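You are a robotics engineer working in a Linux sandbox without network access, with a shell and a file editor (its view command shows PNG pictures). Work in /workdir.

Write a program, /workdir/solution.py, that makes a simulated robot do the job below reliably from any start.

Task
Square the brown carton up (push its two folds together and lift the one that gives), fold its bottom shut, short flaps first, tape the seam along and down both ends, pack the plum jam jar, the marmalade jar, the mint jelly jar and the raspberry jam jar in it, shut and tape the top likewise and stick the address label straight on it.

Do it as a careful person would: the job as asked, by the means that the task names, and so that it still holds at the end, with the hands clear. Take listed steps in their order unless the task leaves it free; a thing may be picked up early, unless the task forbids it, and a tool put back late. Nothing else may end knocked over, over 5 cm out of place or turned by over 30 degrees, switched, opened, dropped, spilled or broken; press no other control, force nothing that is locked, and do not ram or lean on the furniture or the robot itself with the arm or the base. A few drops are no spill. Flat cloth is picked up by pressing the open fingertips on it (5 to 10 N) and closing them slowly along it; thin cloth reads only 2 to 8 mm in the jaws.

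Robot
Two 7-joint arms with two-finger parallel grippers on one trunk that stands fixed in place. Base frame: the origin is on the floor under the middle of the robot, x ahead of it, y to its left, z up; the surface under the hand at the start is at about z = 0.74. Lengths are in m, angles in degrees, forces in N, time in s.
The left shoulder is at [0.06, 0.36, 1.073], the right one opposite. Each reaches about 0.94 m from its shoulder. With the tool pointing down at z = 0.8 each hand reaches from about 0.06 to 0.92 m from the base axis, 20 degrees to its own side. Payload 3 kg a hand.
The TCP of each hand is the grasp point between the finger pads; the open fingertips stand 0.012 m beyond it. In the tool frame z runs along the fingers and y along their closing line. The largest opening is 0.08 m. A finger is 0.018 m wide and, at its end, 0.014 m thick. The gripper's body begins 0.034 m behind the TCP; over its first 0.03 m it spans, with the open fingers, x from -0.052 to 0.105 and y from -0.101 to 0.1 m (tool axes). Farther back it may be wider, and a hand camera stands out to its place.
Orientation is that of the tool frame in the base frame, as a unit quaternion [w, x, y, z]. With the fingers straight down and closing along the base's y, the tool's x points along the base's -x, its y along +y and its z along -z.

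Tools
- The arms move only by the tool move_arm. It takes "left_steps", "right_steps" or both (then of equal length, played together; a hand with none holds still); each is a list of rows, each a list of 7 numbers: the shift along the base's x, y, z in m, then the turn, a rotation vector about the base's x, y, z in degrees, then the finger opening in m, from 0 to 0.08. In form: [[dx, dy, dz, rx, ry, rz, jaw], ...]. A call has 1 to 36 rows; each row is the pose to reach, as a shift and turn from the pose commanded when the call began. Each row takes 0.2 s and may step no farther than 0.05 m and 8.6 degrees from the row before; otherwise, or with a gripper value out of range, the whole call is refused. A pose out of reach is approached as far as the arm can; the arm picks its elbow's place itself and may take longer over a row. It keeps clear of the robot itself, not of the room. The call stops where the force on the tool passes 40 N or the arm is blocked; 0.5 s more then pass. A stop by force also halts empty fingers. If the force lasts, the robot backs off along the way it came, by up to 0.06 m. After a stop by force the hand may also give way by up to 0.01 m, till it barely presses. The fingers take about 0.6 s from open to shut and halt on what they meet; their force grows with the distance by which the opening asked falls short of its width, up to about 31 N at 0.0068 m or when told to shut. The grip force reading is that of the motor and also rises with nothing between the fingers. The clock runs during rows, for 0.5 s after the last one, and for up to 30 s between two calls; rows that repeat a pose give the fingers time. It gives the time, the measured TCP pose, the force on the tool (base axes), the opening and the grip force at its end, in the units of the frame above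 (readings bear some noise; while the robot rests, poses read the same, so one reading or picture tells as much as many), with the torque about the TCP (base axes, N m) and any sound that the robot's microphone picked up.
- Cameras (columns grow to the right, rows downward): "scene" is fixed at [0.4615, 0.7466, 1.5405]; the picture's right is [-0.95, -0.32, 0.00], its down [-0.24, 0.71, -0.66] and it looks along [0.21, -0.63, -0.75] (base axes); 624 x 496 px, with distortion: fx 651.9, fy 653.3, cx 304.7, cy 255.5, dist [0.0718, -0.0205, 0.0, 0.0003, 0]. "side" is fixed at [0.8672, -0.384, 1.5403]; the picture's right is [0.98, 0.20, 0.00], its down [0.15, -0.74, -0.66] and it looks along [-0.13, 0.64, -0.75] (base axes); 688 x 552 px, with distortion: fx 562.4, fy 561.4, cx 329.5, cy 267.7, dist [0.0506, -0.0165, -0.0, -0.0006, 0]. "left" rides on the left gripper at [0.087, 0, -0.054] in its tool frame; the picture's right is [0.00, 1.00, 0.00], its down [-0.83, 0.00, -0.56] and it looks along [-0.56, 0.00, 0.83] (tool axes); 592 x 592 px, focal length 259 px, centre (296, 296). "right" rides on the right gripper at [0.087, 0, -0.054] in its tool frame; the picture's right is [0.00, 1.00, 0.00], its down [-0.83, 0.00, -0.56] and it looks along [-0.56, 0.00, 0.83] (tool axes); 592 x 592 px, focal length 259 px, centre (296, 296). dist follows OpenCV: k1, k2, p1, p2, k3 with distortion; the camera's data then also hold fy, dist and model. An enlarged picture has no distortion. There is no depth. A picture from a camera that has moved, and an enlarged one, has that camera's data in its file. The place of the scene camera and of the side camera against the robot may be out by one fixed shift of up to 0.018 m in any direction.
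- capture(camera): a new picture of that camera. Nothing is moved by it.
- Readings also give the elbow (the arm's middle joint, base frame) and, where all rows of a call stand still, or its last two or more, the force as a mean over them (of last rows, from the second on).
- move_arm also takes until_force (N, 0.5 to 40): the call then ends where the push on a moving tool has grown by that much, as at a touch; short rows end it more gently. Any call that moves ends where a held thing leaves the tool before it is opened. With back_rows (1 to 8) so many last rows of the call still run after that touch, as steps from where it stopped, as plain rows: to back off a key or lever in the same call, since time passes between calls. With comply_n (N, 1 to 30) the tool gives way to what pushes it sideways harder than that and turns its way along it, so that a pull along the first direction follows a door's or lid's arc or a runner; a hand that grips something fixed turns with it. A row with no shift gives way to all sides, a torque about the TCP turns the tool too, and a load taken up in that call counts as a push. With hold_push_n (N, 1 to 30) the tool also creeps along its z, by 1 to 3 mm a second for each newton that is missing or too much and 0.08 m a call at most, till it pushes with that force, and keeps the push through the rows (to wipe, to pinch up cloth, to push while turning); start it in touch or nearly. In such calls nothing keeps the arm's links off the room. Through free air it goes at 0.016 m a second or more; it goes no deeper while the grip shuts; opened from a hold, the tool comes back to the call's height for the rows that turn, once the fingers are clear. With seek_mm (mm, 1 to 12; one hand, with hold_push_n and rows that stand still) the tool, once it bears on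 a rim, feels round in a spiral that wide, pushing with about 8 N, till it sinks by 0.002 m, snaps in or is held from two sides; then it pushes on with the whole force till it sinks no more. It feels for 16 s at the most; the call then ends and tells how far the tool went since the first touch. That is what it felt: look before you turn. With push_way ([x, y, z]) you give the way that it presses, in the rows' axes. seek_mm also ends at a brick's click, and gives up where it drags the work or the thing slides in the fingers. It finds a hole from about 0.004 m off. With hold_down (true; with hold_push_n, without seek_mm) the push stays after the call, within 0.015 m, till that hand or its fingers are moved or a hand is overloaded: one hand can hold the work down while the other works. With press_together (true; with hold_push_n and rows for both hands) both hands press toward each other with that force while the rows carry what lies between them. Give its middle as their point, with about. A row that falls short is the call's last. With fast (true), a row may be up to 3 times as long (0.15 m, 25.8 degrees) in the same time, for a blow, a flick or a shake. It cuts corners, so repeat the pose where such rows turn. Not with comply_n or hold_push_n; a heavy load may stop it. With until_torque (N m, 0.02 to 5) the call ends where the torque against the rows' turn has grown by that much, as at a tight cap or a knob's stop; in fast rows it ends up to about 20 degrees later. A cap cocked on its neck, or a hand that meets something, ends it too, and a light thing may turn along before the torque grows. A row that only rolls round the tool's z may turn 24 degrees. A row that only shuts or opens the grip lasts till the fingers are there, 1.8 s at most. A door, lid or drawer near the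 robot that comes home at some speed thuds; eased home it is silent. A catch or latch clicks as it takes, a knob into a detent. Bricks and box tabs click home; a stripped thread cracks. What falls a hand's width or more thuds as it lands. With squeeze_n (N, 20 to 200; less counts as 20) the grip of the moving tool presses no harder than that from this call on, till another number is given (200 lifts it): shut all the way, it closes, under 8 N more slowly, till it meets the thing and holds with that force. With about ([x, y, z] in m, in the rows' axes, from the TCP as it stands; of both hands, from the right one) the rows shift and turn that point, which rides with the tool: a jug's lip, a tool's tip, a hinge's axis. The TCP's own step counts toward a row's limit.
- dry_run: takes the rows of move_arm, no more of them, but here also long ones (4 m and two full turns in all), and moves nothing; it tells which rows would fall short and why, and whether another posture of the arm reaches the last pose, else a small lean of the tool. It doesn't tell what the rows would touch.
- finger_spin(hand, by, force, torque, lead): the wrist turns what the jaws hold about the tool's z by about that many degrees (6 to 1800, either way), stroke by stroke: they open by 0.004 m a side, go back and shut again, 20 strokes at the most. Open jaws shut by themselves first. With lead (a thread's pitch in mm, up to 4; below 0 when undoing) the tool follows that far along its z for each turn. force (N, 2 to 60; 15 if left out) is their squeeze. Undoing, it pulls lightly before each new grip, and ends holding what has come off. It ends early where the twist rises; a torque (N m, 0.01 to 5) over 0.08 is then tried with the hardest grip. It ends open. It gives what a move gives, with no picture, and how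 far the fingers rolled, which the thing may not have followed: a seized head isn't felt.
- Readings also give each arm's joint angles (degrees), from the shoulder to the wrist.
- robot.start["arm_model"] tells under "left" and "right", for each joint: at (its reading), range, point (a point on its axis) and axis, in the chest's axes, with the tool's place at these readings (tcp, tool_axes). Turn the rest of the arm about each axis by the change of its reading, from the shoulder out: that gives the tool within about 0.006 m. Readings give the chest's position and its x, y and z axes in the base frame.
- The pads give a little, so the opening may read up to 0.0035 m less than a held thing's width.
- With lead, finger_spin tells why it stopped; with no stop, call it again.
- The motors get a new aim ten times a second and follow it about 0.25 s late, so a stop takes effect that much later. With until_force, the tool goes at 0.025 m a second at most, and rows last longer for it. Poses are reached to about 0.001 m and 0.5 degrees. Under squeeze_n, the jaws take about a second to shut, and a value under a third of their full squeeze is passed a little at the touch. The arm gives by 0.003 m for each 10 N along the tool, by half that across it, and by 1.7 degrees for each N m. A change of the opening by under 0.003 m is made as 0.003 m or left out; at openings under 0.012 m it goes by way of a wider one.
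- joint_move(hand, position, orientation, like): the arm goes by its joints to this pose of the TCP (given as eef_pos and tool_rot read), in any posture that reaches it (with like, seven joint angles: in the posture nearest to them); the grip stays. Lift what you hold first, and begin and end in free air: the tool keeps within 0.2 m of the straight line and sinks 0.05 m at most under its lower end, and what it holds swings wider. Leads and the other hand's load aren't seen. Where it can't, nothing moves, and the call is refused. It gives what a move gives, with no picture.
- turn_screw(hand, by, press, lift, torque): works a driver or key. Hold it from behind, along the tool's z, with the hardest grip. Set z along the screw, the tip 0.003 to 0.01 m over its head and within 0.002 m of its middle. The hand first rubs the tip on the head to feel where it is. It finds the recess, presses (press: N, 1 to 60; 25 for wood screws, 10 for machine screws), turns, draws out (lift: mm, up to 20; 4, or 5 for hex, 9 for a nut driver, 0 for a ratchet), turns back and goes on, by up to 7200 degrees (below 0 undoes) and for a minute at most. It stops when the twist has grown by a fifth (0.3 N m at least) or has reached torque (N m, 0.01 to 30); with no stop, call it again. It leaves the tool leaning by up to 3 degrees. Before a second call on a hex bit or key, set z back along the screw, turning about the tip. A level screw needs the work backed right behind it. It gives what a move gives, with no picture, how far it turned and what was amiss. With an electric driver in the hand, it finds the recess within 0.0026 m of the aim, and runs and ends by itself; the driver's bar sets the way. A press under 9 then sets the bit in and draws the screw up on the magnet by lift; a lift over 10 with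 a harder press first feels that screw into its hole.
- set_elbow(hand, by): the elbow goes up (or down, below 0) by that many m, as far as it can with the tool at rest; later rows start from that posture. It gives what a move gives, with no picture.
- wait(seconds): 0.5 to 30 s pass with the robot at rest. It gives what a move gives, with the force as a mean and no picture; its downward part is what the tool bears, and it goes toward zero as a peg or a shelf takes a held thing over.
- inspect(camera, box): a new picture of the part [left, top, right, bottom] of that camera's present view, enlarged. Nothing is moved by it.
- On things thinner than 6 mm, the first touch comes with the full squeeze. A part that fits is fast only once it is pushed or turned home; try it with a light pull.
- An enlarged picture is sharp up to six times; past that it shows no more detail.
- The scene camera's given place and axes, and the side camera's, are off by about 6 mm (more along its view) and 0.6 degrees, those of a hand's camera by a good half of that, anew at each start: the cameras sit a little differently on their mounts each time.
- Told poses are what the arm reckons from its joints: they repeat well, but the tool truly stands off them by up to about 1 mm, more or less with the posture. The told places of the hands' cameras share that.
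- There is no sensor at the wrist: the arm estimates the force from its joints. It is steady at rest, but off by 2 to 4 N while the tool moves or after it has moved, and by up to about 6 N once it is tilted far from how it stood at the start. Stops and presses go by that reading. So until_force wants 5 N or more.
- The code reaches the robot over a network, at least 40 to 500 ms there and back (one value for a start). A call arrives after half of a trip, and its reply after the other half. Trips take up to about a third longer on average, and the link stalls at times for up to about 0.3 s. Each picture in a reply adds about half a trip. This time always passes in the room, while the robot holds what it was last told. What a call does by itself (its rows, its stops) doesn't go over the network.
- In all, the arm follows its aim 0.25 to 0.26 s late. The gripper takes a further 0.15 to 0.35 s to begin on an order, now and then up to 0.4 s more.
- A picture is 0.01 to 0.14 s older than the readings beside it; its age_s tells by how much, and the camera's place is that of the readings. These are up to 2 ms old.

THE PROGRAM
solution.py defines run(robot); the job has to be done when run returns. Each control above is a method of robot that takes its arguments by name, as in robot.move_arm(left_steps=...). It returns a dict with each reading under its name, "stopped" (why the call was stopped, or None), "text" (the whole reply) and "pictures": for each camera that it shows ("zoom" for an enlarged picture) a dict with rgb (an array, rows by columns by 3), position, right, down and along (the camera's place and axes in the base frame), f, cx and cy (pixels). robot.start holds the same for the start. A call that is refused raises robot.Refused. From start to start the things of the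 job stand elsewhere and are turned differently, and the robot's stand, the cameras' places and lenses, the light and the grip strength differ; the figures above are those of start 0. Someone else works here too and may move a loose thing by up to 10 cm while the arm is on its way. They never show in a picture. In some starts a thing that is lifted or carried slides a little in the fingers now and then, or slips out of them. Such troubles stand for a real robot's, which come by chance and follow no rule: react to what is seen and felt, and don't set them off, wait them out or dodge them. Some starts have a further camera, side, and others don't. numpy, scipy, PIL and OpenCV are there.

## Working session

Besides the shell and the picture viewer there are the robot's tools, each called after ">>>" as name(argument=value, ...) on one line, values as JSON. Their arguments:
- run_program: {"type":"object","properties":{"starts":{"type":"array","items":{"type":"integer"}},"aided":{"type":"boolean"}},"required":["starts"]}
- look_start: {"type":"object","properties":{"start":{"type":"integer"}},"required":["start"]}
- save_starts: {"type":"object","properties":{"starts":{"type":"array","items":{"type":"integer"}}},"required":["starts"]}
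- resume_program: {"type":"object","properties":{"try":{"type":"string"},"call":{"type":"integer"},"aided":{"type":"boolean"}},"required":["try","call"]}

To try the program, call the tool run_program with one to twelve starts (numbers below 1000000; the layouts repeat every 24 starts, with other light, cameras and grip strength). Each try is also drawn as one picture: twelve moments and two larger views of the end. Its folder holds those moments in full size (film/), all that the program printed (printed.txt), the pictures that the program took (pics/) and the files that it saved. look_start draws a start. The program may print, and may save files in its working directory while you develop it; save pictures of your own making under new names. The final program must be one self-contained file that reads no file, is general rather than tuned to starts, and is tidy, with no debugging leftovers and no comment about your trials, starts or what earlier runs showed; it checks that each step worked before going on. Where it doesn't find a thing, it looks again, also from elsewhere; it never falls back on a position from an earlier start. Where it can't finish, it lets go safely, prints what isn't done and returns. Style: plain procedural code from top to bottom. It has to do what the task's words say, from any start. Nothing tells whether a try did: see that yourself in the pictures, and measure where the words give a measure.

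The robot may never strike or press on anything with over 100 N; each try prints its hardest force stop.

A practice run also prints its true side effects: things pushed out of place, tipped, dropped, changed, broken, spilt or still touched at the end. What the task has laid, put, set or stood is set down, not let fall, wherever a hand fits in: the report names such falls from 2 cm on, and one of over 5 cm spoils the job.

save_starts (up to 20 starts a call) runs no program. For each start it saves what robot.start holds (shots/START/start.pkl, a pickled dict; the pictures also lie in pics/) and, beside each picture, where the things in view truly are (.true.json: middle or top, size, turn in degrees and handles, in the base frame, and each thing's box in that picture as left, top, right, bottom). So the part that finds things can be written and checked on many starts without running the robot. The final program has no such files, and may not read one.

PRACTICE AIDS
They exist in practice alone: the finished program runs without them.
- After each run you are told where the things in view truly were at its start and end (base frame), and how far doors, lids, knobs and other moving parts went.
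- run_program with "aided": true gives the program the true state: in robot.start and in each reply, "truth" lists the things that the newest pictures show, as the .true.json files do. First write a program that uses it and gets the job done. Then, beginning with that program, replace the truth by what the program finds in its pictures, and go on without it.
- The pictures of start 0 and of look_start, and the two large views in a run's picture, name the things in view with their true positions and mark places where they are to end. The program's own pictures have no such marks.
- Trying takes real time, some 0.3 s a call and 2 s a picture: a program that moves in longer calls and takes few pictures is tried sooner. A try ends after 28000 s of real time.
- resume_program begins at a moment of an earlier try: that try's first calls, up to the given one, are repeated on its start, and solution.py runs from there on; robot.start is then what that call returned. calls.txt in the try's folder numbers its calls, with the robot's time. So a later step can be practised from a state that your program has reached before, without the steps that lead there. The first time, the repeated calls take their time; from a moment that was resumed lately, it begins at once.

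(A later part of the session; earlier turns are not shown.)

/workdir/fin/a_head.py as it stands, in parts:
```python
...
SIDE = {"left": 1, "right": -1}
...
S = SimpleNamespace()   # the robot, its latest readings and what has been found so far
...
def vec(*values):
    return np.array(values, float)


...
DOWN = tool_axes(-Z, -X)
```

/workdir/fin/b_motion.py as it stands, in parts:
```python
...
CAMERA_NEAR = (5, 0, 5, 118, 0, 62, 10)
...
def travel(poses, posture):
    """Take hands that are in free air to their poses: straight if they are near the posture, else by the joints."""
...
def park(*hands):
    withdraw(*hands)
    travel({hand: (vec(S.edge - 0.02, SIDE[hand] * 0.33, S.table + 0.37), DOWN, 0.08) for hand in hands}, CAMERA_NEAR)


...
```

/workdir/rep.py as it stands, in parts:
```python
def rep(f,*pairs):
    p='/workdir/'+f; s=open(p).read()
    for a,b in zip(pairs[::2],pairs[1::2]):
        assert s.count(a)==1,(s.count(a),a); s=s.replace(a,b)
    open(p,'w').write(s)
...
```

```bash
cd /workdir && cat fin/e_steps.py
```

```text
# ---------------------------------------------------------------- squaring the carton up

def obstacles():
    """The loose things round the carton, as discs: x, y, radius."""
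    discs = [(*S.places[name], JAR_RADIUS) for name in JARS if name in S.places]
    x, y, turn = S.places["label"]
    discs.append((x + 0.03 * cos(turn), y + 0.03 * sin(turn), 0.085))
    x, y, turn = S.places["tape gun"]
    discs.append((x, y, ROLL_RADIUS))
    for along in np.linspace(*HANDLE_ENDS, 5):
        discs.append((*(vec(x, y, 0) + rot_z(turn) @ vec(along, GUN_GRIP[1], 0))[:2], 0.02))
    return np.array(discs)


def free_band():
    """From where to where, right to left, the front of the table is free."""
    x, y, radius = obstacles().T
    half = np.sqrt(np.maximum(radius ** 2 - np.maximum(x - S.edge - 0.2, 0) ** 2, 0))
    left = y > 0.05
    return (np.max((y + half)[~left & (half > 0)], initial=-0.4), np.min((y - half)[left & (half > 0)], initial=0.4))


def slide_path(start, goal):
    """The way for the flat carton that keeps it farthest from the other things."""
    discs = obstacles()

    def clearance(place):
        local = (discs[:, :2] - place[:2]) @ rot_z(place[2])[:2, :2] + (0, SHORT / 2)
        outside = np.maximum(np.abs(local) - (WALL / 2 + FLAP, (LONG + SHORT) / 2), 0)
        return np.min(np.linalg.norm(outside, axis=1) - discs[:, 2])

    shares = [vec(x, y, turn) for x in (0.5, 0) for y in (0.5, 1, 0) for turn in (0.5, 1, 0)]
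    paths = [np.vstack([np.linspace(start, via, 7)[1:], np.linspace(via, goal, 7)[1:]])
             for via in (start + share * (goal - start) for share in shares)]
    return max(paths, key=lambda path: min(0.02, *map(clearance, path[1:])))


def slide_carton():
    """Drag the lying carton square to the table's edge, with its bottom flaps sticking out over it."""
    def on_carton(place, height):
        frame = rot_z(place[2])
        return by_tip(vec(*place[:2], S.table + height) + frame @ vec(-0.01, -0.06, 0), frame @ endways(-1, 12), 0.08, 1)

    right, left = free_band()
    goal = vec(S.edge + 0.068, min(max(left - 0.24, right + 0.275), left - 0.17, 0.07), 0)
    for _ in range(6):
        find_carton()
        start = S.carton[:3]
        if np.all(np.abs(start - goal) < (0.009, 0.01, 4)):
            return
        top = 0.012 + SHORT * sin(S.carton[3])
        move(on_carton(start, top + 0.12), (vec(S.edge, -0.33, S.table + 0.36),), exact=False)
        move(on_carton(start, top + 0.01))
        move(on_carton(start, -0.005), step=0.01, until_force=14)
        height = position("left")[2] - on_carton(start, 0)[0][2] - 0.004
        path = slide_path(start, goal + np.clip(goal - start, -0.005, 0.005) * (1, 1, 0))
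        move([on_carton(place, height) for place in (start, *path)], step=0.012, turn=4, hold=1)
        S.carton[:4] = (*goal, FLAT_ANGLE)
    raise Failed("the carton cannot be slid to the table's edge")


def feel_table():
    """Find the table's height by touching it beside the carton."""
    x, y = S.carton[:2]
    spot = vec(x - 0.02, y - LONG / 2 - SHORT - 0.02, S.table)
    move(right=[by_tip(spot + height * Z, sideways(-1, 0), 0.04) for height in (0.15, 0.02)])
    move(right=by_tip(spot - 0.02 * Z, sideways(-1, 0), 0.04), step=0.004, until_force=6)
    if not S.reading["stopped"]:
        raise Failed("the table was not felt")
    S.table = position("right")[2] - 0.012


def open_folds():
    """Push the two folds together, lift the right one along its arc and hold it till the creases have given."""
    x, y, turn, start = S.carton[:4]
    frame = rot_z(turn)

    def at_fold(side, angle, push, shift=0.0):
        origin = vec(x, y + shift, S.table)
        if side > 0:
            lean = np.interp(angle, (40, 55, 75), (-6, 10, 27))
            tip = vec(0, LONG / 2 - push, 0.001 + 0.018 * max(sin(lean), 0))
            return by_tip(origin + frame @ tip, frame @ sideways(1, lean), 0.04, -1)
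        tip = vec(0, -LONG / 2 - SHORT * cos(angle) + push, SHORT * sin(angle) + 0.004)
        return by_tip(origin + frame @ tip, frame @ sideways(-1, 0), 0.04, -1)

    def arc(angles, shift=0.0):
        pushes = np.interp(angles, (6, 12, 20, 30, 60, 75), (0.015, 0.010, 0.005, 0.003, 0.002, 0.0005))
        return lambda side: [at_fold(side, angle, push, shift) for angle, push in zip(angles, pushes)]

    start = start if start > 8 else 2
    shift = min(0, free_band()[1] - 0.168 - (y + LONG / 2))
    move_both(lambda side: [above(at_fold(side, start, -0.011), height) for height in (0.15, 0.02)])
    move_both(lambda side: at_fold(side, start, -0.011), step=0.007)
    move_both(arc([start]), step=0.003, hold=3)
    move_both(arc(np.linspace(start, 32, 18)[1:]), step=0.004, hold=2)
    if abs(S.reading["left_force"][1]) > 13:    # still stiff: the flat carton has tipped up as a whole
        move_both(arc(np.linspace(32, start, 10)), step=0.008)
        move_both(lambda side: at_fold(side, start, -0.011), step=0.007)
        raise Failed("the folds did not give")
    move_both(arc([32], shift), step=0.012)
    move_both(arc(np.arange(34, 77, 2), shift), step=0.005, turn=3)
    wait(8)
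    move_both(arc(np.arange(74, 37, -4), shift), step=0.01, turn=4)
    move_both(arc([38]), step=0.012)
    move_both(lambda side: [at_fold(side, 32, -0.004), at_fold(side, 25, -0.015)], step=0.008)
    S.carton[3] = 30


def work_spot():
    """Where the standing carton is best reached by both hands: x, y, turn."""
    return vec(S.edge + 0.11, min(0.04, free_band()[1] - 0.225), -10)


def stand_bottom_up():
    """Pinch the right bottom flap, bend the walls past square till they keep it, and stand the carton on its top flaps."""
    x, y, turn, start = S.carton[:4]
    origin, frame = vec(x, y, S.table), rot_z(turn)

    def pinch(angle, back=0.0, jaws=0.0):
        along, normal = vec(0, -cos(angle), sin(angle)), vec(0, sin(angle), cos(angle))
        point = vec(-0.094 - back, -LONG / 2, CARD) + 0.065 * along - CARD / 2 * normal
        return origin + frame @ point, frame @ tool_axes(X, along), jaws

    park("left")
    ready = pinch(start, 0.07, 0.022)
    move(right=(vec(S.edge - 0.06, y - 0.25, S.table + 0.26),))
    swing("right", above(ready, 0.17), (72, 48, -25, 138, -127, 77, 79))
    move(right=ready)
    move(right=pinch(start, 0, 0.022), step=0.02)
    set_jaws("right", 0)
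    if opening("right") < 0.001:
        move(right=[pinch(start, 0, 0.022), ready, above(ready, 0.17)])
        raise Failed("the bottom flap was missed")
    move(right=[pinch(angle) for angle in np.linspace(start, 134, 22)[1:]])
    wait(16)
    move(right=[pinch(angle) for angle in np.linspace(134, 90, 10)[1:]], hold=1)

    held, axes, _ = pinch(90)
    pivot = origin + frame @ vec(WALL / 2 + FLAP, 0, 0)
    goal = work_spot()
    pivot_goal = vec(*goal[:2], S.table) + rot_z(goal[2]) @ vec(0, (SHORT + CARD) / 2, 0)

    def tipped(angle, overshoot):
        share = np.clip((angle - 10) / 70, 0, 1)
        motion = rot_z(turn + share * (goal[2] - 90 - overshoot - turn)) @ rot_y(angle) @ frame.T
        return pivot + share * (pivot_goal - pivot) + motion @ (held - pivot) + 0.001 * Z, motion @ axes

    move(right=[tipped(angle, 12) for angle in range(3, 91, 3)], hold=1)
    move(right=tipped(90, 0), step=0.01, turn=3)
    set_jaws("right", 0.03)
    S.attitude, S.carton = "standing", vec(*goal, 88, 0, 0, 0, 0)
    find_carton()


def square_up():
    slide_carton()
    if S.carton[3] < 18:
        open_folds()
        find_carton()
        if S.carton[3] < 18:
            raise Failed("the carton did not open")
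    stand_bottom_up()


# ---------------------------------------------------------------- folding the flaps
# The standing carton's flaps are far (1) and near (-1), the short ones, and left (1) and right (-1), the long ones.

def top_frame():
    """The middle of the plane of the upper long flaps' creases, and the carton's axes: x runs along the seam."""
    foot = FLAP if S.other_end == 0 else CARD / 2 + 0.0005
    return vec(*S.carton[:2], S.table + foot + WALL), rot_z(S.carton[2])


def in_carton(point, axes, jaws, edge):
    """by_tip for a point and an orientation that are given in the carton's top frame."""
    origin, frame = top_frame()
    return by_tip(origin + frame @ point, frame @ axes, jaws, edge)


def splay_long():
    """Bend both long flaps outward till they stay out of the way."""
    def inside(side, angle):
        return in_carton(vec(0, side * (0.0685 + 0.055 * sin(angle)), 0.055 * cos(angle)), sideways(side, 20), 0.06, 1)

    start = min(-17, -S.carton[6:8].max() - 12)
    move_both(lambda side: [above(inside(side, start), 0.08), inside(side, start)])
    move_both(lambda side: [inside(side, angle) for angle in np.linspace(start, 90, 17)[1:]])
    wait(6)
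    move_both(lambda side: [inside(side, angle) for angle in np.linspace(90, 30, 8)[1:]])
    S.carton[6:8] = -48
    find_carton()
    if S.carton[6:8].max() > -30:
        raise Failed("the long flaps do not stay open")


def splay_short():
    """Bend both short flaps outward, so that the hand fits in with a jar."""
    def inside(end, angle):
        lean = 35 if end < 0 else np.clip(angle, 0, 60) / 3
        if end < 0 and angle < lean:    # the flap's edge rides on the leaning finger
            angle = lean - np.degrees(np.arcsin(min(1, 0.072 * sin(lean - angle) / 0.055)))
        axes = endways(end, -end * lean)
        return in_carton(vec(end * (0.0985 + 0.055 * sin(angle)), 0, 0.055 * cos(angle) - 0.004), axes, 0.05, 1)

    def both(angles):
        move([inside(-1, angle) for angle in angles], [inside(1, angle) for angle in angles])

    ready = above(inside(-1, -9), 0.1)
    move(left=(ready[0] + vec(-0.05, 0.2, 0.06), ready[1]))
    swing("right", above(inside(1, -9), 0.12), CAMERA_FAR)
    move(left=[(ready[0] + vec(-0.05, 0.1, 0),), ready])
    both([-9])
    both(np.linspace(-9, 95, 17)[1:])
    wait(6)
    both(np.linspace(95, 35, 8)[1:])
    move(shifted("left", 0, 0, 0.1), shifted("right", 0, 0, 0.1), exact=False)
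    withdraw("left")
    S.carton[4:6] = -50
    find_carton()
    if S.carton[4:6].max() > -30:
        raise Failed("the short flaps do not stay open")


def drag_short(end):
    """Fold an upright short flap by pressing on its edge and leading that inward; this does not tip the empty carton."""
    def on_edge(angle):
        if angle <= 90:
            inward, up = 0.072 * sin(angle) - 0.0015 * cos(angle), 0.072 * cos(angle) + CARD * sin(angle)
        else:
            inward, up = 0.058 * sin(angle) + 0.014, 0.058 * cos(angle) + CARD
        return in_carton(vec(end * (LONG / 2 - inward), -0.015, up - 0.0065), sideways(1, 0), 0.0, 0)

    start = S.carton[4 if end > 0 else 5]
    move(above(on_edge(start), 0.09), (vec(S.edge, -0.3, S.table + 0.36),))
    move(above(on_edge(start), 0.02))
    move(on_edge(start), step=0.01, hold=1)
    move([on_edge(angle) for angle in np.linspace(start, 112, 23)[1:]], hold=1)
    wait(6)
    move([on_edge(angle) for angle in np.linspace(112, 60, 8)[1:]])


def push_short(end):
    """Fold a splayed short flap of the packed carton by pushing it from outside."""
    hand = "right" if end > 0 else "left"

    def outside(angle, gap=0.0):
        lean = np.interp(angle, (-70, -30, 60, 102), (18, 12, 12, 14) if end > 0 else (0, 0, 12, 14))
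        axes = endways(end, lean)
        along, normal = vec(-end * sin(angle), 0, cos(angle)), vec(end * cos(angle), 0, sin(angle))
        crease = vec(end * (LONG / 2 + gap), 0, -0.004) + CARD * normal
        tip = crease + 0.057 * along if angle > lean else crease + 0.072 * along + 0.015 * axes[:, 2]
        return in_carton(tip, axes, 0.04, -1)

    start = min(S.carton[4 if end > 0 else 5] - 8, 40)
    park(*(other for other in HANDS if other != hand))
    travel({hand: above(outside(start, 0.012), 0.14)}, CAMERA_FAR if end > 0 else (-15, 0, 0, 130, 0, 55, -15))
    move_hand(hand, outside(start, 0.012))
    move_hand(hand, [outside(angle) for angle in np.linspace(start, 102, 32)])
    wait(8)
    move_hand(hand, [outside(angle) for angle in np.linspace(102, 50, 8)[1:]])


def fold_short():
    """Fold both short flaps so far in that the long ones close over them."""
    for end, index in ((1, 4), (-1, 5)):
        if S.carton[index] < 35:
            (drag_short if S.other_end == 0 else push_short)(end)
            S.carton[index] = 62
            find_carton()
            if S.carton[index] < 35:
                raise Failed("a short flap does not stay in")


def on_long(side, angle, radius=0.05, gap=0.0):
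    """The fingertips on the outside of a long flap that is folded in by an angle."""
    axes = sideways(side, 38)
    along, normal = vec(0, -side * sin(angle), cos(angle)), vec(0, side * cos(angle), sin(angle))
    crease = vec(0, side * SHORT / 2, 0) + (CARD + gap) * normal
    tip = crease + radius * along if angle > -38 else crease + 0.072 * along + (0.072 - radius) * axes[:, 2]
    return in_carton(tip + 0.018 * max(0, -axes[:, 0] @ normal) * normal, axes, 0.06, -1)


def fold_long():
    """Hold the short flaps down, fold the long flaps over them and press them till they stay well in."""
    def approach(side):
        start = min(S.carton[6 if side > 0 else 7] - 7, 45)
        ready = on_long(side, start, gap=0.012)
        return start, [(ready[0] + vec(0, side * 0.03, 0.1), *ready[1:]), ready]

    holding = in_carton(vec(0, 0.028, -0.005), sideways(1, 10), 0.08, 0)
    start, way_in = approach(-1)
    move([above(holding, 0.12), above(holding, 0.06)], way_in[0])
    move(holding, step=0.015, hold=2)
    move(right=way_in[1])
    move(right=[on_long(-1, angle) for angle in np.arange(start + 5, 61, 5)], hold=1)
    move(shifted("left", 0, 0.03, 0.11))
    move(right=[on_long(-1, angle) for angle in range(65, 91, 5)] + [on_long(-1, 90, gap=-0.006)], hold=1)
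    start, way_in = approach(1)
    move(way_in)
    move([on_long(1, angle) for angle in np.arange(start + 5, 91, 5)] + [on_long(1, 90, gap=-0.004)], hold=1)
    wait(8)
    move_both(lambda side: [on_long(side, angle) for angle in range(85, 39, -5)])
    S.carton[4:8] = 75, 75, 52, 52
    find_carton()
    if S.carton[6:8].min() < 35:
        raise Failed("the long flaps do not stay in")


def shut_flaps():
    if S.carton[4:6].min() < 35 and S.carton[6:8].max() > -30:
        splay_long()
    fold_short()
    fold_long()


# ---------------------------------------------------------------- taping

def gun_grip(height=0.0, jaws=0.06):
    x, y, turn = S.places["tape gun"]
    return vec(x, y, S.table + height) + rot_z(turn) @ vec(*GUN_GRIP), rot_z(turn) @ DOWN, jaws


def pick_gun():
    """Take the tape gun by its handle, after a look from close above."""
    for _ in range(5):
        over, axes, jaws = gun_grip(0.15)
        travel({"right": (over, axes @ rot_y(-10), jaws)}, CAMERA_NEAR)
        place, before = see_gun([look("right")]), S.places["tape gun"]
        S.places["tape gun"] = find("tape gun", see_gun, ["right"]) if place is None else place
        if place is None or np.linalg.norm(place[:2] - before[:2]) > 0.02:
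            continue
        move(right=[gun_grip(0.08), gun_grip()])
        set_jaws("right", 0)
        if 0.018 < opening("right") < 0.026:
            S.holding = "tape gun"
            move(right=gun_grip(0.03, 0), step=0.01)
            move(right=gun_grip(0.25, 0))
            return
        move(right=[gun_grip(), gun_grip(), gun_grip(), gun_grip(0.15)])
    raise Failed("the tape gun cannot be gripped")


def put_gun_back():
    move(right=[(vec(S.edge + 0.01, -0.22, S.table + 0.41),), gun_grip(0.2, 0), gun_grip(0.02, 0)])
    move(right=gun_grip(0, 0), step=0.01, hold=1)
    set_jaws("right", 0.06)
    S.holding = None
    move(right=gun_grip(0.2))


def roller_at(x, z, pitch=0):
    """The gun on its side, its roller at a place over the seam."""
    origin, frame = top_frame()
    axes = frame @ rot_y(pitch) @ tool_axes(Y, Z)
    return origin + frame @ vec(x, 0, z) - axes @ vec(*ROLLER), axes, 0.0


def roll(path, **options):
    return move(right=[roller_at(*point) for point in path], **options)


def lay_tape():
    """Roll the tape up the far end, along the seam and down the near end, and cut it, while the left hand holds the flaps."""
    def straddle(height, jaws):
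        return in_carton(vec(-0.055, 0, height), endways(-1, 35), jaws, 1)

    ready = straddle(0.13, 0.05)
    park("right")
    swing("left", (ready[0] + 0.03 * Y, ready[1]), (20, 10, -40, 130, 60, 30, -80))
    move(straddle(0.09, 0.05))
    move([straddle(0.045, 0.05), straddle(0.02, 0.035), straddle(-0.005, 0.03)], step=0.012, hold=2)
    pick_gun()

    low = -0.055 if S.other_end == 0 else -0.042
    move(right=[(vec(S.edge + 0.06, -0.22, S.table + 0.41), roller_at(0, 0)[1]), roller_at(0.135, 0.08)])
    roll([(0.135, low)], step=0.03)
    roll([(0.107, low)], step=0.008, hold=1)
    roll([(0.107, 0.0)], step=0.008)
    roll([(0.107, 0.014), (0.098, 0.014), (0.088, 0.0075)], step=0.005)
    roll([(0.0, 0.0075)], step=0.01)

    move([shifted("left", -0.01, 0, 0.06), shifted("left", -0.01, 0.12, 0.06), on_long(1, 90, 0.03, 0.04)])
    move(on_long(1, 90, 0.03, -0.007), step=0.01, hold=1)

    roll([(-0.098, 0.0075)], step=0.01)
    roll([(-0.108, 0.009, -15), (-0.118, 0.007, -55)], step=0.01, turn=6)
    roll([(-0.116, -0.003, -55), (-0.107, -0.006, -55)], step=0.005)
    roll([(-0.107, -0.06, -55)], step=0.008)
    for pitch in range(-46, -29, 3):
        if "snap" in roll([(-0.107, -0.06, pitch)], hold=1)["text"]:
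            break
    roll([(-0.135, -0.06, pitch)], step=0.01)
    roll([(-0.15, -0.04, pitch), (-0.16, 0.05, -30)], step=0.02)
    move([shifted("left", 0, 0, 0.03), shifted("left", 0, 0.15, 0.2)])
    put_gun_back()


def tape_seam():
    lay_tape()
    S.carton[4:8] = 90
    find_carton()
    if S.carton[6:8].min() < 80:
        raise Failed("the tape does not hold the flaps")


# ---------------------------------------------------------------- turning the carton over

def tip_on_end():
    """Take the carton between both hands and tip it away from the robot, onto its far end."""
    middle, frame = top_frame()
    middle, goal = middle - WALL / 2 * Z, work_spot()

    def beside(side, centre, tip, gap):
        tipped = frame @ rot_y(tip)
        return by_tip(centre + tipped @ vec(-0.035, side * (SHORT / 2 + CARD + gap), 0.016),
                      tipped @ rot_y(-45) @ rot_x(-side * 78) @ rot_z(side * 90) @ DOWN, 0.04, 1)

    def centre_at(tip):
        x, y = middle[:2] + (goal[:2] - middle[:2]) * tip / 90
        return vec(x, y, S.table + (LONG / 2 + CARD) * sin(tip) + (WALL / 2 + FLAP) * cos(tip) + 0.004)

    for hand, posture in zip(HANDS, ((5, 30, 0, 112, 90, 80, 0), (10, 30, 5, 120, 115, 65, -5))):
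        swing(hand, beside(SIDE[hand], middle + 0.13 * Z, 30, 0.05), posture)
    move_both(lambda side: beside(side, middle, 0, 0.02))
    move_both(lambda side: beside(side, middle, 0, -0.005), step=0.01, hold=2)
    move_both(lambda side: [beside(side, centre_at(tip), tip, -0.005) for tip in range(0, 91, 5)]
              + [beside(side, centre_at(90) - 0.005 * Z, 90, -0.005)], hold=1)
    move_both(lambda side: [beside(side, centre_at(90), 90, 0.02),
                            beside(side, centre_at(90) + vec(-0.03, 0, 0.15), 40, 0.04)])
    S.attitude, S.other_end, S.carton = "on end", 90, vec(*goal[:2], S.carton[2], 90, 0, 0, 0, 0)
    find_carton()


def stand_upright():
    """Pinch the right top flap and tip the carton on, onto its taped bottom."""
    middle, frame, goal = vec(*S.carton[:2], S.table + LONG / 2 + CARD), rot_z(S.carton[2]), work_spot() - (0.01, 0, 0)

    def pinch(tip, back=0.0, jaws=0.0):
        tipped = rot_z(S.carton[2] + (goal[2] - S.carton[2]) * tip / 90) @ rot_y(tip)
        x, y = middle[:2] + (goal[:2] - middle[:2]) * tip / 90
        centre = vec(x, y, S.table + (LONG / 2 + CARD) * cos(tip) + (WALL + CARD) / 2 * sin(tip))
        fold = S.carton[7]
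        point = vec(-WALL / 2 - 0.059 * cos(fold) - back, -(SHORT + CARD) / 2 + 0.059 * sin(fold), 0)
        return centre + tipped @ point, tipped @ tool_axes(X, Z), jaws

    park("left")
    swing("right", above(pinch(0, 0.07), 0.2), (68, 36, -11, 131, -112, 79, -10))
    move(right=[above(pinch(0, 0.07, 0.03), 0.03), pinch(0, 0.04, 0.03), pinch(0, 0, 0.03)])
    set_jaws("right", 0)
    if opening("right") < 0.001:
        move(right=[pinch(0, 0, 0.03), pinch(0, 0.07, 0.03)])
        raise Failed("the top flap was missed")
    move(right=[pinch(tip) for tip in range(0, 91, 5)], hold=1)
    set_jaws("right", 0.03)
    S.attitude, S.carton[:3] = "standing", goal
    find_carton()


def turn_over():
    if S.other_end == 0:
        tip_on_end()
    if S.attitude == "on end":
        stand_upright()


# ---------------------------------------------------------------- packing

def open_top():
    if S.carton[6:8].max() > -30:
        splay_long()
    if S.carton[4:6].max() > -30:
        splay_short()


def grip_turn(name, wanted):
    """The hand's turn, near the wanted one, at which the open fingers keep clear of the other jars."""
    others = [S.places[other] for other in JARS if other != name and other in S.places]

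    def merit(turn):
        fingers = [S.places[name] + side * 0.042 * vec(-sin(turn), cos(turn)) for side in (1, -1)]
        clearance = min([np.linalg.norm(finger - other) for finger in fingers for other in others], default=1)
        return min(clearance, 0.055) - 1e-5 * abs(turn - wanted)

    return max(range(-100, 61, 10), key=merit)


def pick_jar(name, wanted_turn):
    """Take a jar by its lid, after a look from close above."""
    for _ in range(5):
        axes = rot_z(grip_turn(name, wanted_turn)) @ DOWN
        before = S.places[name]
        move((vec(*before, S.table + JAR_HEIGHT + 0.17), axes, 0.07))
        move((vec(*before, S.table + JAR_HEIGHT + 0.06),), hold=1)
        place = see_jar([look("left")], name)
        S.places[name] = find(name, lambda views: see_jar(views, name), ["left"]) if place is None else place
        if place is None or np.linalg.norm(place - before) > 0.015:
            continue
        lid = vec(*place, S.table + JAR_HEIGHT - 0.002)
        move([(lid + 0.03 * Z,), (lid,)], step=0.03)
        set_jaws("left", 0)
        if abs(opening("left") - 2 * JAR_RADIUS) < 0.006:
            S.holding = name
            move((lid + 0.02 * Z,), step=0.01)
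            move((lid + 0.18 * Z,))
            return
        set_jaws("left", 0.07)
        move((lid + 0.1 * Z,))
    raise Failed(f"the {name} cannot be gripped")


def pack_jar(name, end, side):
    """Set a jar into one quarter of the carton; the hand leans toward the middle to stay clear of the short flap."""
    park("right")
    pick_jar(name, S.carton[2] + side * 90)
    frame, lean = rot_z(S.carton[2]), rot_y(-end * 12)
    floor = vec(*S.carton[:2], S.table + 0.0075)
    foot = floor + frame @ vec(end * (0.046 - JAR_RADIUS), side * 0.031, 0)
    down = foot + frame @ lean @ vec(end * JAR_RADIUS, 0, JAR_HEIGHT - 0.002)
    move([(down + 0.17 * Z, frame @ lean @ rot_z(side * 90) @ DOWN), (down + 0.025 * Z,)])
    move((down,), step=0.01, hold=1, until_force=8)
    move((S.aim["left"][0] + frame @ vec(end * 0.005, 0, 0), None, 0.07), hold=2)
    S.holding = None
    del S.places[name]
    move((down + 0.19 * Z,))
    move((floor + frame @ vec(0.07, 0, 0.29), frame @ endways(-1, -15)), hold=1)
    place = see_jar([look("left")], name, 0.0075, floor)
    if place is None or np.any(np.abs((place - floor[:2]) @ frame[:2, :2]) > (LONG / 2, SHORT / 2)):
        raise Failed(f"the {name} does not stand in the carton")


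def pack():
    open_top()
    for name, end, side in zip(JARS, (1, -1, 1, -1), (-1, -1, 1, 1)):
        if name in S.places:
            pack_jar(name, end, side)
            find_carton()


# ---------------------------------------------------------------- labelling

def at_label(origin, frame, x, z, jaws=None):
    """The left fingertips in a label's plane of symmetry, pointing forward and down, one finger under the other."""
    return by_tip(origin + frame @ vec(x, 0, z), frame @ rot_y(50) @ tool_axes(X, Y), jaws)


def pick_label():
    """Pinch the label's free end and peel it off the feeder, after a look from close above."""
    for _ in range(4):
        x, y, turn = before = S.places["label"]
        origin = vec(x, y, S.table + FEEDER_HEIGHT)
        travel({"left": (origin + vec(-0.04, 0, 0.13), endways(-1, 10), 0.04)}, CAMERA_NEAR)
        place = see_label([look("left")])
        S.places["label"] = find("label", see_label, ["left"]) if place is None else place
        if place is None or np.linalg.norm(place[:2] - before[:2]) > 0.03:
            continue
        origin, frame = vec(*place[:2], origin[2]), rot_z(place[2])
        swing("left", at_label(origin, frame, -0.08, 0.13), (0, 35, 0, 110, 0, -10, -90))
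        move([at_label(origin, frame, -0.06, 0.03, 0.04), at_label(origin, frame, -0.035, 0.001)], step=0.02, hold=1)
        move(at_label(origin, frame, -0.035, 0.001, 0.03), hold=1)
        move(at_label(origin, frame, -0.030, 0.013, 0.018), step=0.005, hold=1)
        move(at_label(origin, frame, -0.029, 0.015, 0.0), hold=3)
        move([at_label(origin, frame, -0.04, 0.04), at_label(origin, frame, -0.08, 0.17)], step=0.015)
        S.holding = "label"
        return
    raise Failed("the label cannot be gripped")


def stick_label():
    """Lay the label on the left flap, along the seam, from its far end on, and press it down."""
    park("right")
    pick_label()
    origin, frame = top_frame()
    origin = origin + frame @ vec(0, 0.034, 0.001)

    def laying(angle):
        hinge = 2 * LABEL_LENGTH / 3
        return at_label(origin, frame, LABEL_LENGTH / 2 - hinge * cos(angle) - 0.018 * cos(50),
                        hinge * sin(angle) + 0.018 * sin(50))

    def pressing(x, height, lean):
        return by_tip(origin + frame @ vec(x, 0, height), frame @ endways(1, lean), 0.0, 1)

    move(above(laying(58), 0.06))
    move(laying(58), step=0.01, hold=1)
    move([laying(angle) for angle in range(54, -3, -4)], hold=1)
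    swing("right", (pressing(0.09, 0.17, 20)[0] - 0.1 * Y, pressing(0, 0, 20)[1]), CAMERA_FAR)
    move(right=[pressing(0.06, 0.06, 35), pressing(0.04, 0.01, 35)])
    move(right=pressing(0.04, -0.004, 35), step=0.005, hold=1)
    set_jaws("left", 0.02)
    move([at_label(origin, frame, -0.05, 0.018), at_label(origin, frame, -0.09, 0.03)], step=0.005)
    S.holding = None
    move(at_label(origin, frame, -0.13, 0.12))
    park("left")
    move(right=pressing(0.04, 0.02, 35), step=0.01)
    for x in (0.033, 0.0, -0.025, -0.04):
        move(right=pressing(x + 0.009, 0.03, 0))
        move(right=pressing(x + 0.009, -0.0035, 0), step=0.008, hold=2)
        move(right=shifted("right", 0, 0, 0.035), step=0.015)
    views = find_carton()
    origin, frame = top_frame()
    place = fit_label(views, (*(origin + frame @ vec(0, 0.034, 0))[:2], S.carton[2]), origin[2] + 0.002)
    if place is None or abs(place[2] - S.carton[2]) > 8:
        raise Failed("the label does not lie straight on the carton")
```

```bash
cd /workdir && cat fin/f_run.py dev.py build.py rep.py
```

```text
# ---------------------------------------------------------------- the job

def prepare():
    survey()
    slide_carton()
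    feel_table()
    calibrate()


def let_go():
    """Put down whatever is held and take the hands away."""
    if S.holding == "tape gun":
        withdraw("left")
        put_gun_back()
    S.holding = None
    withdraw(*HANDS)


STEPS = (
    ("finding the things", prepare),
    ("squaring the carton up", square_up),
    ("folding the bottom shut", shut_flaps),
    ("taping the bottom", tape_seam),
    ("turning the carton over", turn_over),
    ("packing the jars", pack),
    ("folding the top shut", shut_flaps),
    ("taping the top", tape_seam),
    ("sticking the label on", stick_label),
)


def begin(robot):
    S.robot, S.reading, S.holding = robot, robot.start, None
    S.aim = {hand: (position(hand), orientation(hand), min(opening(hand), 0.08)) for hand in HANDS}
    S.tint = {hand: white_balance(robot.start["pictures"][hand]) for hand in HANDS}
    S.mount = {hand: np.zeros(6) for hand in HANDS}
    S.table, S.edge = 0.74, 0.54    # first guesses; both are measured
    S.attitude, S.other_end = "lying", 0


def work(steps):
    for number, (name, step) in enumerate(steps):
        try:
            step()
        except Failed as failure:
            print(f"Stopped while {name}: {failure}. Not done:", ", ".join(left for left, _ in steps[number:]))
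            let_go()
            return
    park(*HANDS)


def run(robot):
    begin(robot)
    work(STEPS)


# ======== development layer
import pickle, sys, copy
np.set_printoptions(precision=3, suppress=True, linewidth=160)
D = SimpleNamespace(truth={}, last={}, n=0, views=[], log=open("log.txt", "w"), fits=[], states={}, pics=0)
def L(*a, loud=False):
    s = f"[{D.n} {S.reading['time_s']:.0f}s] " + " ".join(map(str, a)); D.log.write(s + "\n"); D.log.flush()
    if loud or LOUD: print(s)
class Spy:
    def __init__(s, r): s.r = r; s.Refused = r.Refused; s.start = r.start
    def __getattr__(s, n):
        def f(**k):
            try: r = getattr(s.r, n)(**k)
            except s.r.Refused as e: D.n += 1; L("REFUSED", n, str(e)[:150], loud=True); raise
            D.n += 1
            if r.get("truth"):
                for t in r["truth"]:
                    o = D.truth.get(t["name"])
                    if o and "centre" in t and "centre" in o and ("jar" in t["name"] or "gun" in t["name"] or t["name"] in("brown carton","address label")) and np.linalg.norm(np.subtract(t["centre"], o["centre"])) > 0.015: L("   moved", t["name"], o["centre"], o.get("yaw"), "->", t["centre"], t.get("yaw"), t.get("tilt"))
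                    D.truth[t["name"]] = t
                D.last.update({t["name"]: t for t in r["truth"]})
            if n in ("move_arm", "joint_move"):
                D.last = {}
                fr = sys._getframe(1)
                while fr.f_code.co_name in ("move", "move_hand", "move_both", "set_jaws", "swing", "travel", "roll", "both", "withdraw", "park"): fr = fr.f_back
                extra = [l[:170] for l in r["text"].split("\n") if not l.startswith(("time_s", "left_", "right_", "chest", "left joints", "right joints"))]
                hs = [h for h in HANDS if h + "_steps" in k or k.get("hand") == h]
                L(f"{fr.f_code.co_name}:{fr.f_lineno}", *[f"{h[0]}{np.array(r[h+'_eef_pos'])} F{np.round(r[h+'_force']).astype(int)} w{r[h+'_width']:.4f}" + (f" q{np.round(r[h+'_joint angles']).astype(int)}" if n == "joint_move" else "") for h in hs], *extra)
                for l in extra:
                    if "out of reach" in l or ("stopped" in l and "as was asked" not in l): print(f"[{D.n}] {fr.f_code.co_name}:{fr.f_lineno}", l.replace(", approached as far as the arm can", "")[:140])
            return r
        return f
_look, _fit_carton, _calibrate, _feel, _see_gun, _see_jar, _see_label, _fit_label = look, fit_carton, calibrate, feel_table, see_gun, see_jar, see_label, fit_label
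def true_carton():
    t = D.last.get("brown carton"); s = ""
    if t:
        c = np.array(t["centre"]); s = f"T{c} y{t['yaw']} t{t['tilt']} "
        i = D.last.get("brown carton inside")
        if i: s += f"in{i['top']} "
    return s + " ".join("".join(w[0] for w in n.split()[2:]) + f"={t['now']:.0f}" for n, t in sorted(D.last.items()) if "now" in t and "carton" in n)
def fit_carton(views, guess):
    v, q = _fit_carton(views, guess)
    D.fits.append(dict(n=D.n, attitude=S.attitude, other=S.other_end, guess=np.array(guess), fit=v.copy(), q=q, truth=dict(D.last), pics=[w.pic for w in views], hands=[w.hand for w in views], mount=dict(S.mount), table=S.table))
    L("FIT", S.attitude, v[:2], v[2:].round(0), round(q, 2), true_carton()); return v, q
def look(hand):
    v = _look(hand); D.pics += 1; v.pic = D.n; return v
def calibrate(): _calibrate(); L("CAL", S.mount, S.table, S.edge)
def see_gun(v):
    p = _see_gun(v); t = D.truth.get("red tape gun")
    L("GUN", p, t and p is not None and ((rot_z(-t["yaw"]) @ (vec(*p[:2], 0) - t["centre"]))[:2] * 1000).round(1), t and t["yaw"]); return p
def see_jar(v, n, *a):
    p = _see_jar(v, n, *a); t = D.truth.get(n); L("JAR", n, p, t and (t["centre"], t["tilt"])); return p
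def fit_label(*a):
    p = _fit_label(*a); t = D.truth.get("address label"); L("LABEL", p, t and (t["centre"], t["yaw"] + 90, t["tilt"])); return p
def snapshot(name):
    D.states[D.n] = (name, copy.deepcopy({k: v for k, v in vars(S).items() if k not in ("robot", "reading")}))
def run(robot):
    spy = Spy(robot); steps = STEPS
    if RESUME:
        D.n, k, state = RESUME[0], RESUME[1], pickle.loads(bytes.fromhex(RESUME[2]))
        vars(S).update(state); S.robot = spy; S.reading = robot.start if "left_eef_pos" in robot.start else robot.wait(seconds=0.5); steps = STEPS[k:]
    else: begin(spy)
    def wrap(name, f):
        def g():
            snapshot([n for n, _ in STEPS].index(name)); L("=====", name); f()
        return name, g
    steps = [wrap(*s) for s in steps if [n for n, _ in STEPS].index(s[0]) < UPTO]
    try: work(steps)
    finally:
        pickle.dump((D.fits, D.states, S.tint), open("dev.pkl", "wb")); L("END", loud=True)
"""build.py [final] [upto=N] [resume=RUN:CALL] [loud]"""
import sys,glob,pickle,py_compile
a=dict((x.split('=')+[1])[:2] for x in sys.argv[1:])
src=''.join(open(f).read() for f in sorted(glob.glob('/workdir/fin/*.py')))
if 'final' not in a:
    res=None
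    if 'resume' in a:
        r,n=a['resume'].split(':'); st=pickle.load(open(f'/workdir/runs/{r}/dev.pkl','rb'))[1]
        k,s=st[int(n)]; res=(int(n),k,pickle.dumps(s).hex())
    src+=open('/workdir/dev.py').read()+f"\nLOUD={'loud' in a}\nUPTO={a.get('upto',99)}\nRESUME={res!r}\n"
    if 'extra' in a: src+=open(a['extra']).read()
open('/workdir/solution.py','w').write(src); py_compile.compile('/workdir/solution.py',doraise=True); print('built',src.count('\n'))
def rep(f,*pairs):
    p='/workdir/'+f; s=open(p).read()
    for a,b in zip(pairs[::2],pairs[1::2]):
        assert s.count(a)==1,(s.count(a),a); s=s.replace(a,b)
    open(p,'w').write(s)
def between(f,a,b,new):
    p='/workdir/'+f; s=open(p).read(); i=s.index(a); j=s.index(b,i+1) if b else len(s); open(p,'w').write(s[:i]+new+s[j:])
```

```bash
cd /workdir && python3 - <<'E'
from rep import *
rep('fin/b_motion.py','''    travel({hand: (vec(S.edge - 0.02, SIDE[hand] * 0.33, S.table + 0.37), DOWN, 0.08) for hand in hands}, CAMERA_NEAR)''','''    travel({hand: (vec(S.edge - 0.08, SIDE[hand] * 0.46, S.table + 0.36), DOWN, 0.08) for hand in hands}, CAMERA_NEAR)''')
E
grep -n "=====" runs/054_start17/log.txt; tail -25 runs/054_start17/log.txt | cut -c1-220; python3 build.py resume=054_start17:31
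```

```text
1:[0 0s] ===== finding the things
30:[31 46s] ===== squaring the carton up
[39 59s] open_folds:739 l[0.613 0.157 0.754] F[ 1 29  4] w0.0401 r[ 0.597 -0.198  0.761] F[ -4 -30   6] w0.0400
[40 62s] open_folds:740 l[0.612 0.157 0.754] F[1 7 1] w0.0400 r[ 0.597 -0.178  0.831] F[-2 -6  0] w0.0400
[41 70s]    moved brown carton [0.607, 0.049, 0.742] -93.0 -> [0.607, 0.024, 0.742] -93.0 0
[41 70s] open_folds:745 l[0.613 0.133 0.754] F[2 8 1] w0.0400 r[ 0.597 -0.202  0.831] F[ 0 -6  2] w0.0400
[42 71s] open_folds:746 l[0.613 0.138 0.755] F[ 0  1 -2] w0.0400 r[ 0.6   -0.118  0.892] F[-1 -1  1] w0.0400
[44 85s] open_folds:748 l[0.613 0.132 0.754] F[0 6 0] w0.0401 r[ 0.597 -0.194  0.844] F[-2 -5  4] w0.0400
[45 88s]    moved brown carton [0.607, 0.022, 0.742] -93.0 -> [0.607, 0.047, 0.742] -93.0 0
[45 88s] open_folds:749 l[0.613 0.156 0.754] F[0 4 2] w0.0400 r[ 0.598 -0.169  0.844] F[ 0 -7  3] w0.0400
[46 89s] open_folds:750 l[0.613 0.172 0.754] F[ 1 -1  0] w0.0400 r[ 0.595 -0.2    0.815] F[0 0 0] w0.0400
[47 91s] side_views:590 l[0.613 0.199 1.099] F[0 0 0] w0.0400 r[ 0.595 -0.201  1.1  ] F[-1 -2  1] w0.0400
[48 94s] side_views:591 l[0.608 0.18  1.099] F[ 1  0 -1] w0.0799 r[ 0.608 -0.2    1.1  ] F[-2  2  1] w0.0799
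[50 96s] FIT lying [0.607 0.048] [-3. 35.  0.  2.  2. -1.] 0.96 T[0.607 0.048 0.742] y-93.0 t0 in[0.565, 0.05, 0.813] bbf=0 btf=0 bw=146 lbf=0 ltf=0 lw=34 rbf=-0 rtf=-0 rw=34
[51 96s] stand_bottom_up:769 l[0.607 0.199 1.099] F[1 0 0] w0.0799
[52 98s] stand_bottom_up:769 l[0.516 0.33  1.109] F[ 1 -1  0] w0.0799
[53 101s] stand_bottom_up:771 r[ 0.476 -0.203  1.   ] F[0 0 0] w0.0799
[54 102s] stand_bottom_up:772 r[ 0.435 -0.098  0.949] F[ 1  1 -1] w0.0799 q[  86    6  -29  158 -119   79   42]
[55 106s] stand_bottom_up:773 r[ 0.436 -0.099  0.78 ] F[ 0 -1  0] w0.0218
[56 108s] stand_bottom_up:774 r[ 0.506 -0.102  0.78 ] F[ 1 -3  0] w0.0218
[57 109s] stand_bottom_up:775 r[ 0.506 -0.102  0.779] F[ 1 -2  0] w0.0032
[58 111s] stand_bottom_up:779 r[ 0.51  -0.003  0.791] F[2 0 3] w0.0032
[60 132s] stand_bottom_up:781 r[ 0.508 -0.049  0.809] F[0 1 2] w0.0032
[61 135s]    moved brown carton [0.606, 0.048, 0.742] -92.0 -> [0.647, 0.154, 0.827] -145.0 45
[61 135s] stand_bottom_up:793 r[0.553 0.109 0.941] F[0 0 0] w0.0032 right hand out of reach, approached as far as the arm can: row 16 (row 16: the arm would meet the other arm; short by 0.007 m and 4.0 degrees)
[62 139s] let_go:1266 l[0.516 0.33  1.109] F[ 0  0 -1] w0.0799 r[0.553 0.109 0.943] F[ 0 -1  0] w0.0032 right hand out of reach, approached as far as the arm can: row 1 (row 1: the arm would meet the other arm; short by 
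[62 140s] END
built 1379
```

>>> resume_program(try="054_start17", call=31, aided=true)

```text
start 17: the program ran to its end; ended at 584 s after 248 calls; force stops 0; side effects: none; picture: runs/055_start17/film.png
truly, at the start (base frame, m): brown carton middle [0.74, 0.12, 0.742], turned -90.0 degrees; plum jam jar middle [0.615, 0.32, 0.773], turned -100.0 degrees; brown carton inside top [0.698, 0.12, 0.813], turned -90.0 degrees; marmalade jar middle [0.615, 0.405, 0.773], turned -88.0 degrees; mint jelly jar middle [0.7, 0.32, 0.773], turned -76.0 degrees; raspberry jam jar middle [0.7, 0.405, 0.773], turned -64.0 degrees; address label middle [0.808, 0.37, 0.815], turned -90.0 degrees; brown carton back bottom flap middle [0.656, -0.02, 0.751], turned to 0.0 degrees (shut 90.0, open 0.0); brown carton right bottom flap middle [0.66, -0.05, 0.744], turned to -0.0 degrees (shut 90.0, open 0.0); brown carton back wall middle [0.74, -0.02, 0.751], turned to 178.0 degrees (shut 90.0, open 0.0); brown carton front bottom flap middle [0.656, 0.12, 0.742], turned to 0.0 degrees (shut 90.0, open 0.0); brown carton back top flap middle [0.824, -0.02, 0.751], turned to 0.0 degrees (shut 90.0, open 0.0); brown carton left bottom flap middle [0.66, 0.15, 0.748], turned to 0.0 degrees (shut 90.0, open 0.0); brown carton left wall middle [0.74, 0.15, 0.748], turned to 2.0 degrees (shut 90.0, open 0.0); brown carton front top flap middle [0.824, 0.12, 0.742], turned to 0.0 degrees (shut 90.0, open 0.0); brown carton left top flap middle [0.82, 0.15, 0.748], turned to 0.0 degrees (shut 90.0, open 0.0)
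truly, at the end (base frame, m): brown carton middle [0.649, 0.108, 0.79], turned -13.0 degrees; plum jam jar middle [0.676, -0.003, 0.781], turned -148.0 degrees; brown carton inside top [0.633, 0.038, 0.748], turned -13.0 degrees; marmalade jar middle [0.583, 0.018, 0.781], turned -141.0 degrees; mint jelly jar middle [0.692, 0.058, 0.781], turned -57.0 degrees; raspberry jam jar middle [0.596, 0.079, 0.781], turned -47.0 degrees; address label middle [0.808, 0.37, 0.815], turned -90.0 degrees; brown carton right top flap middle [0.766, 0.009, 0.851], turned to -61.3 degrees (shut 90.0, open 0.0); brown carton back top flap middle [0.617, -0.06, 0.86], turned to -51.6 degrees (shut 90.0, open 0.0); brown carton right wall middle [0.735, 0.015, 0.79], turned to 87.4 degrees (shut 90.0, open 0.0); brown carton front top flap middle [0.655, 0.135, 0.86], turned to -51.3 degrees (shut 90.0, open 0.0); brown carton back wall middle [0.623, -0.033, 0.79], turned to 92.6 degrees (shut 90.0, open 0.0); brown carton right bottom flap middle [0.7, 0.021, 0.746], turned to 89.9 degrees (shut 90.0, open 0.0); brown carton back bottom flap middle [0.631, 0.002, 0.742], turned to 90.2 degrees (shut 90.0, open 0.0); brown carton left top flap middle [0.507, 0.065, 0.854], turned to -55.6 degrees (shut 90.0, open 0.0); brown carton front bottom flap middle [0.641, 0.073, 0.742], turned to 90.2 degrees (shut 90.0, open 0.0)
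truly, parts that move: brown carton back bottom flap turns from 90 (shut) to 0 (open) degrees: 0 at the start, -89.4 to 90.4 on the way, 90.2 at the end; brown carton right bottom flap turns from 90 (shut) to 0 (open) degrees: -0 at the start, -0.6 to 110.9 on the way, 89.9 at the end; brown carton back wall turns from 90 (shut) to 0 (open) degrees: 178 at the start, 45.8 to 178 on the way, 92.6 at the end; brown carton front bottom flap turns from 90 (shut) to 0 (open) degrees: 0 at the start, -89.3 to 90.3 on the way, 90.2 at the end; brown carton back top flap turns from 90 (shut) to 0 (open) degrees: 0 at the start, -89.5 to 1.9 on the way, -51.6 at the end; brown carton left bottom flap turns from 90 (shut) to 0 (open) degrees: 0 at the start, 0 to 112.2 on the way, 89.9 at the end; brown carton left wall turns from 90 (shut) to 0 (open) degrees: 2 at the start, 2 to 134.2 on the way, 87.4 at the end; brown carton front top flap turns from 90 (shut) to 0 (open) degrees: 0 at the start, -89.1 to 3.8 on the way, -51.3 at the end
[210] side_views:590 left hand out of reach: row 1 (row 1: the arm is stretched; short by 0.021 m and 0.0 degrees)
[230] side_views:590 left hand out of reach: row 1 (row 1: the arm is stretched; short by 0.028 m and 0.0 degrees)
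[250] side_views:590 left hand out of reach: row 1 (row 1: the arm is stretched; short by 0.022 m and 0.0 degrees)
[270] side_views:590 left hand out of reach: row 1 (row 1: the arm is stretched; short by 0.029 m and 0.0 degrees)
[277] push_short:901 right hand out of reach: row 7 (row 7: the arm is stretched; short by 0.014 m and 4.0 degrees)
[278] push_short:902 right hand out of reach: row 1 (row 1: the arm is stretched; short by 0.03 m and 4.0 degrees)
Stopped while folding the top shut: the right hand cannot reach its pose. Not done: folding the top shut, taping the top, sticking the label on
[279] let_go:1266 right hand out of reach: row 1 (row 1: the arm is stretched; short by 0.03 m and 0.0 degrees)
[279 584s] END
```

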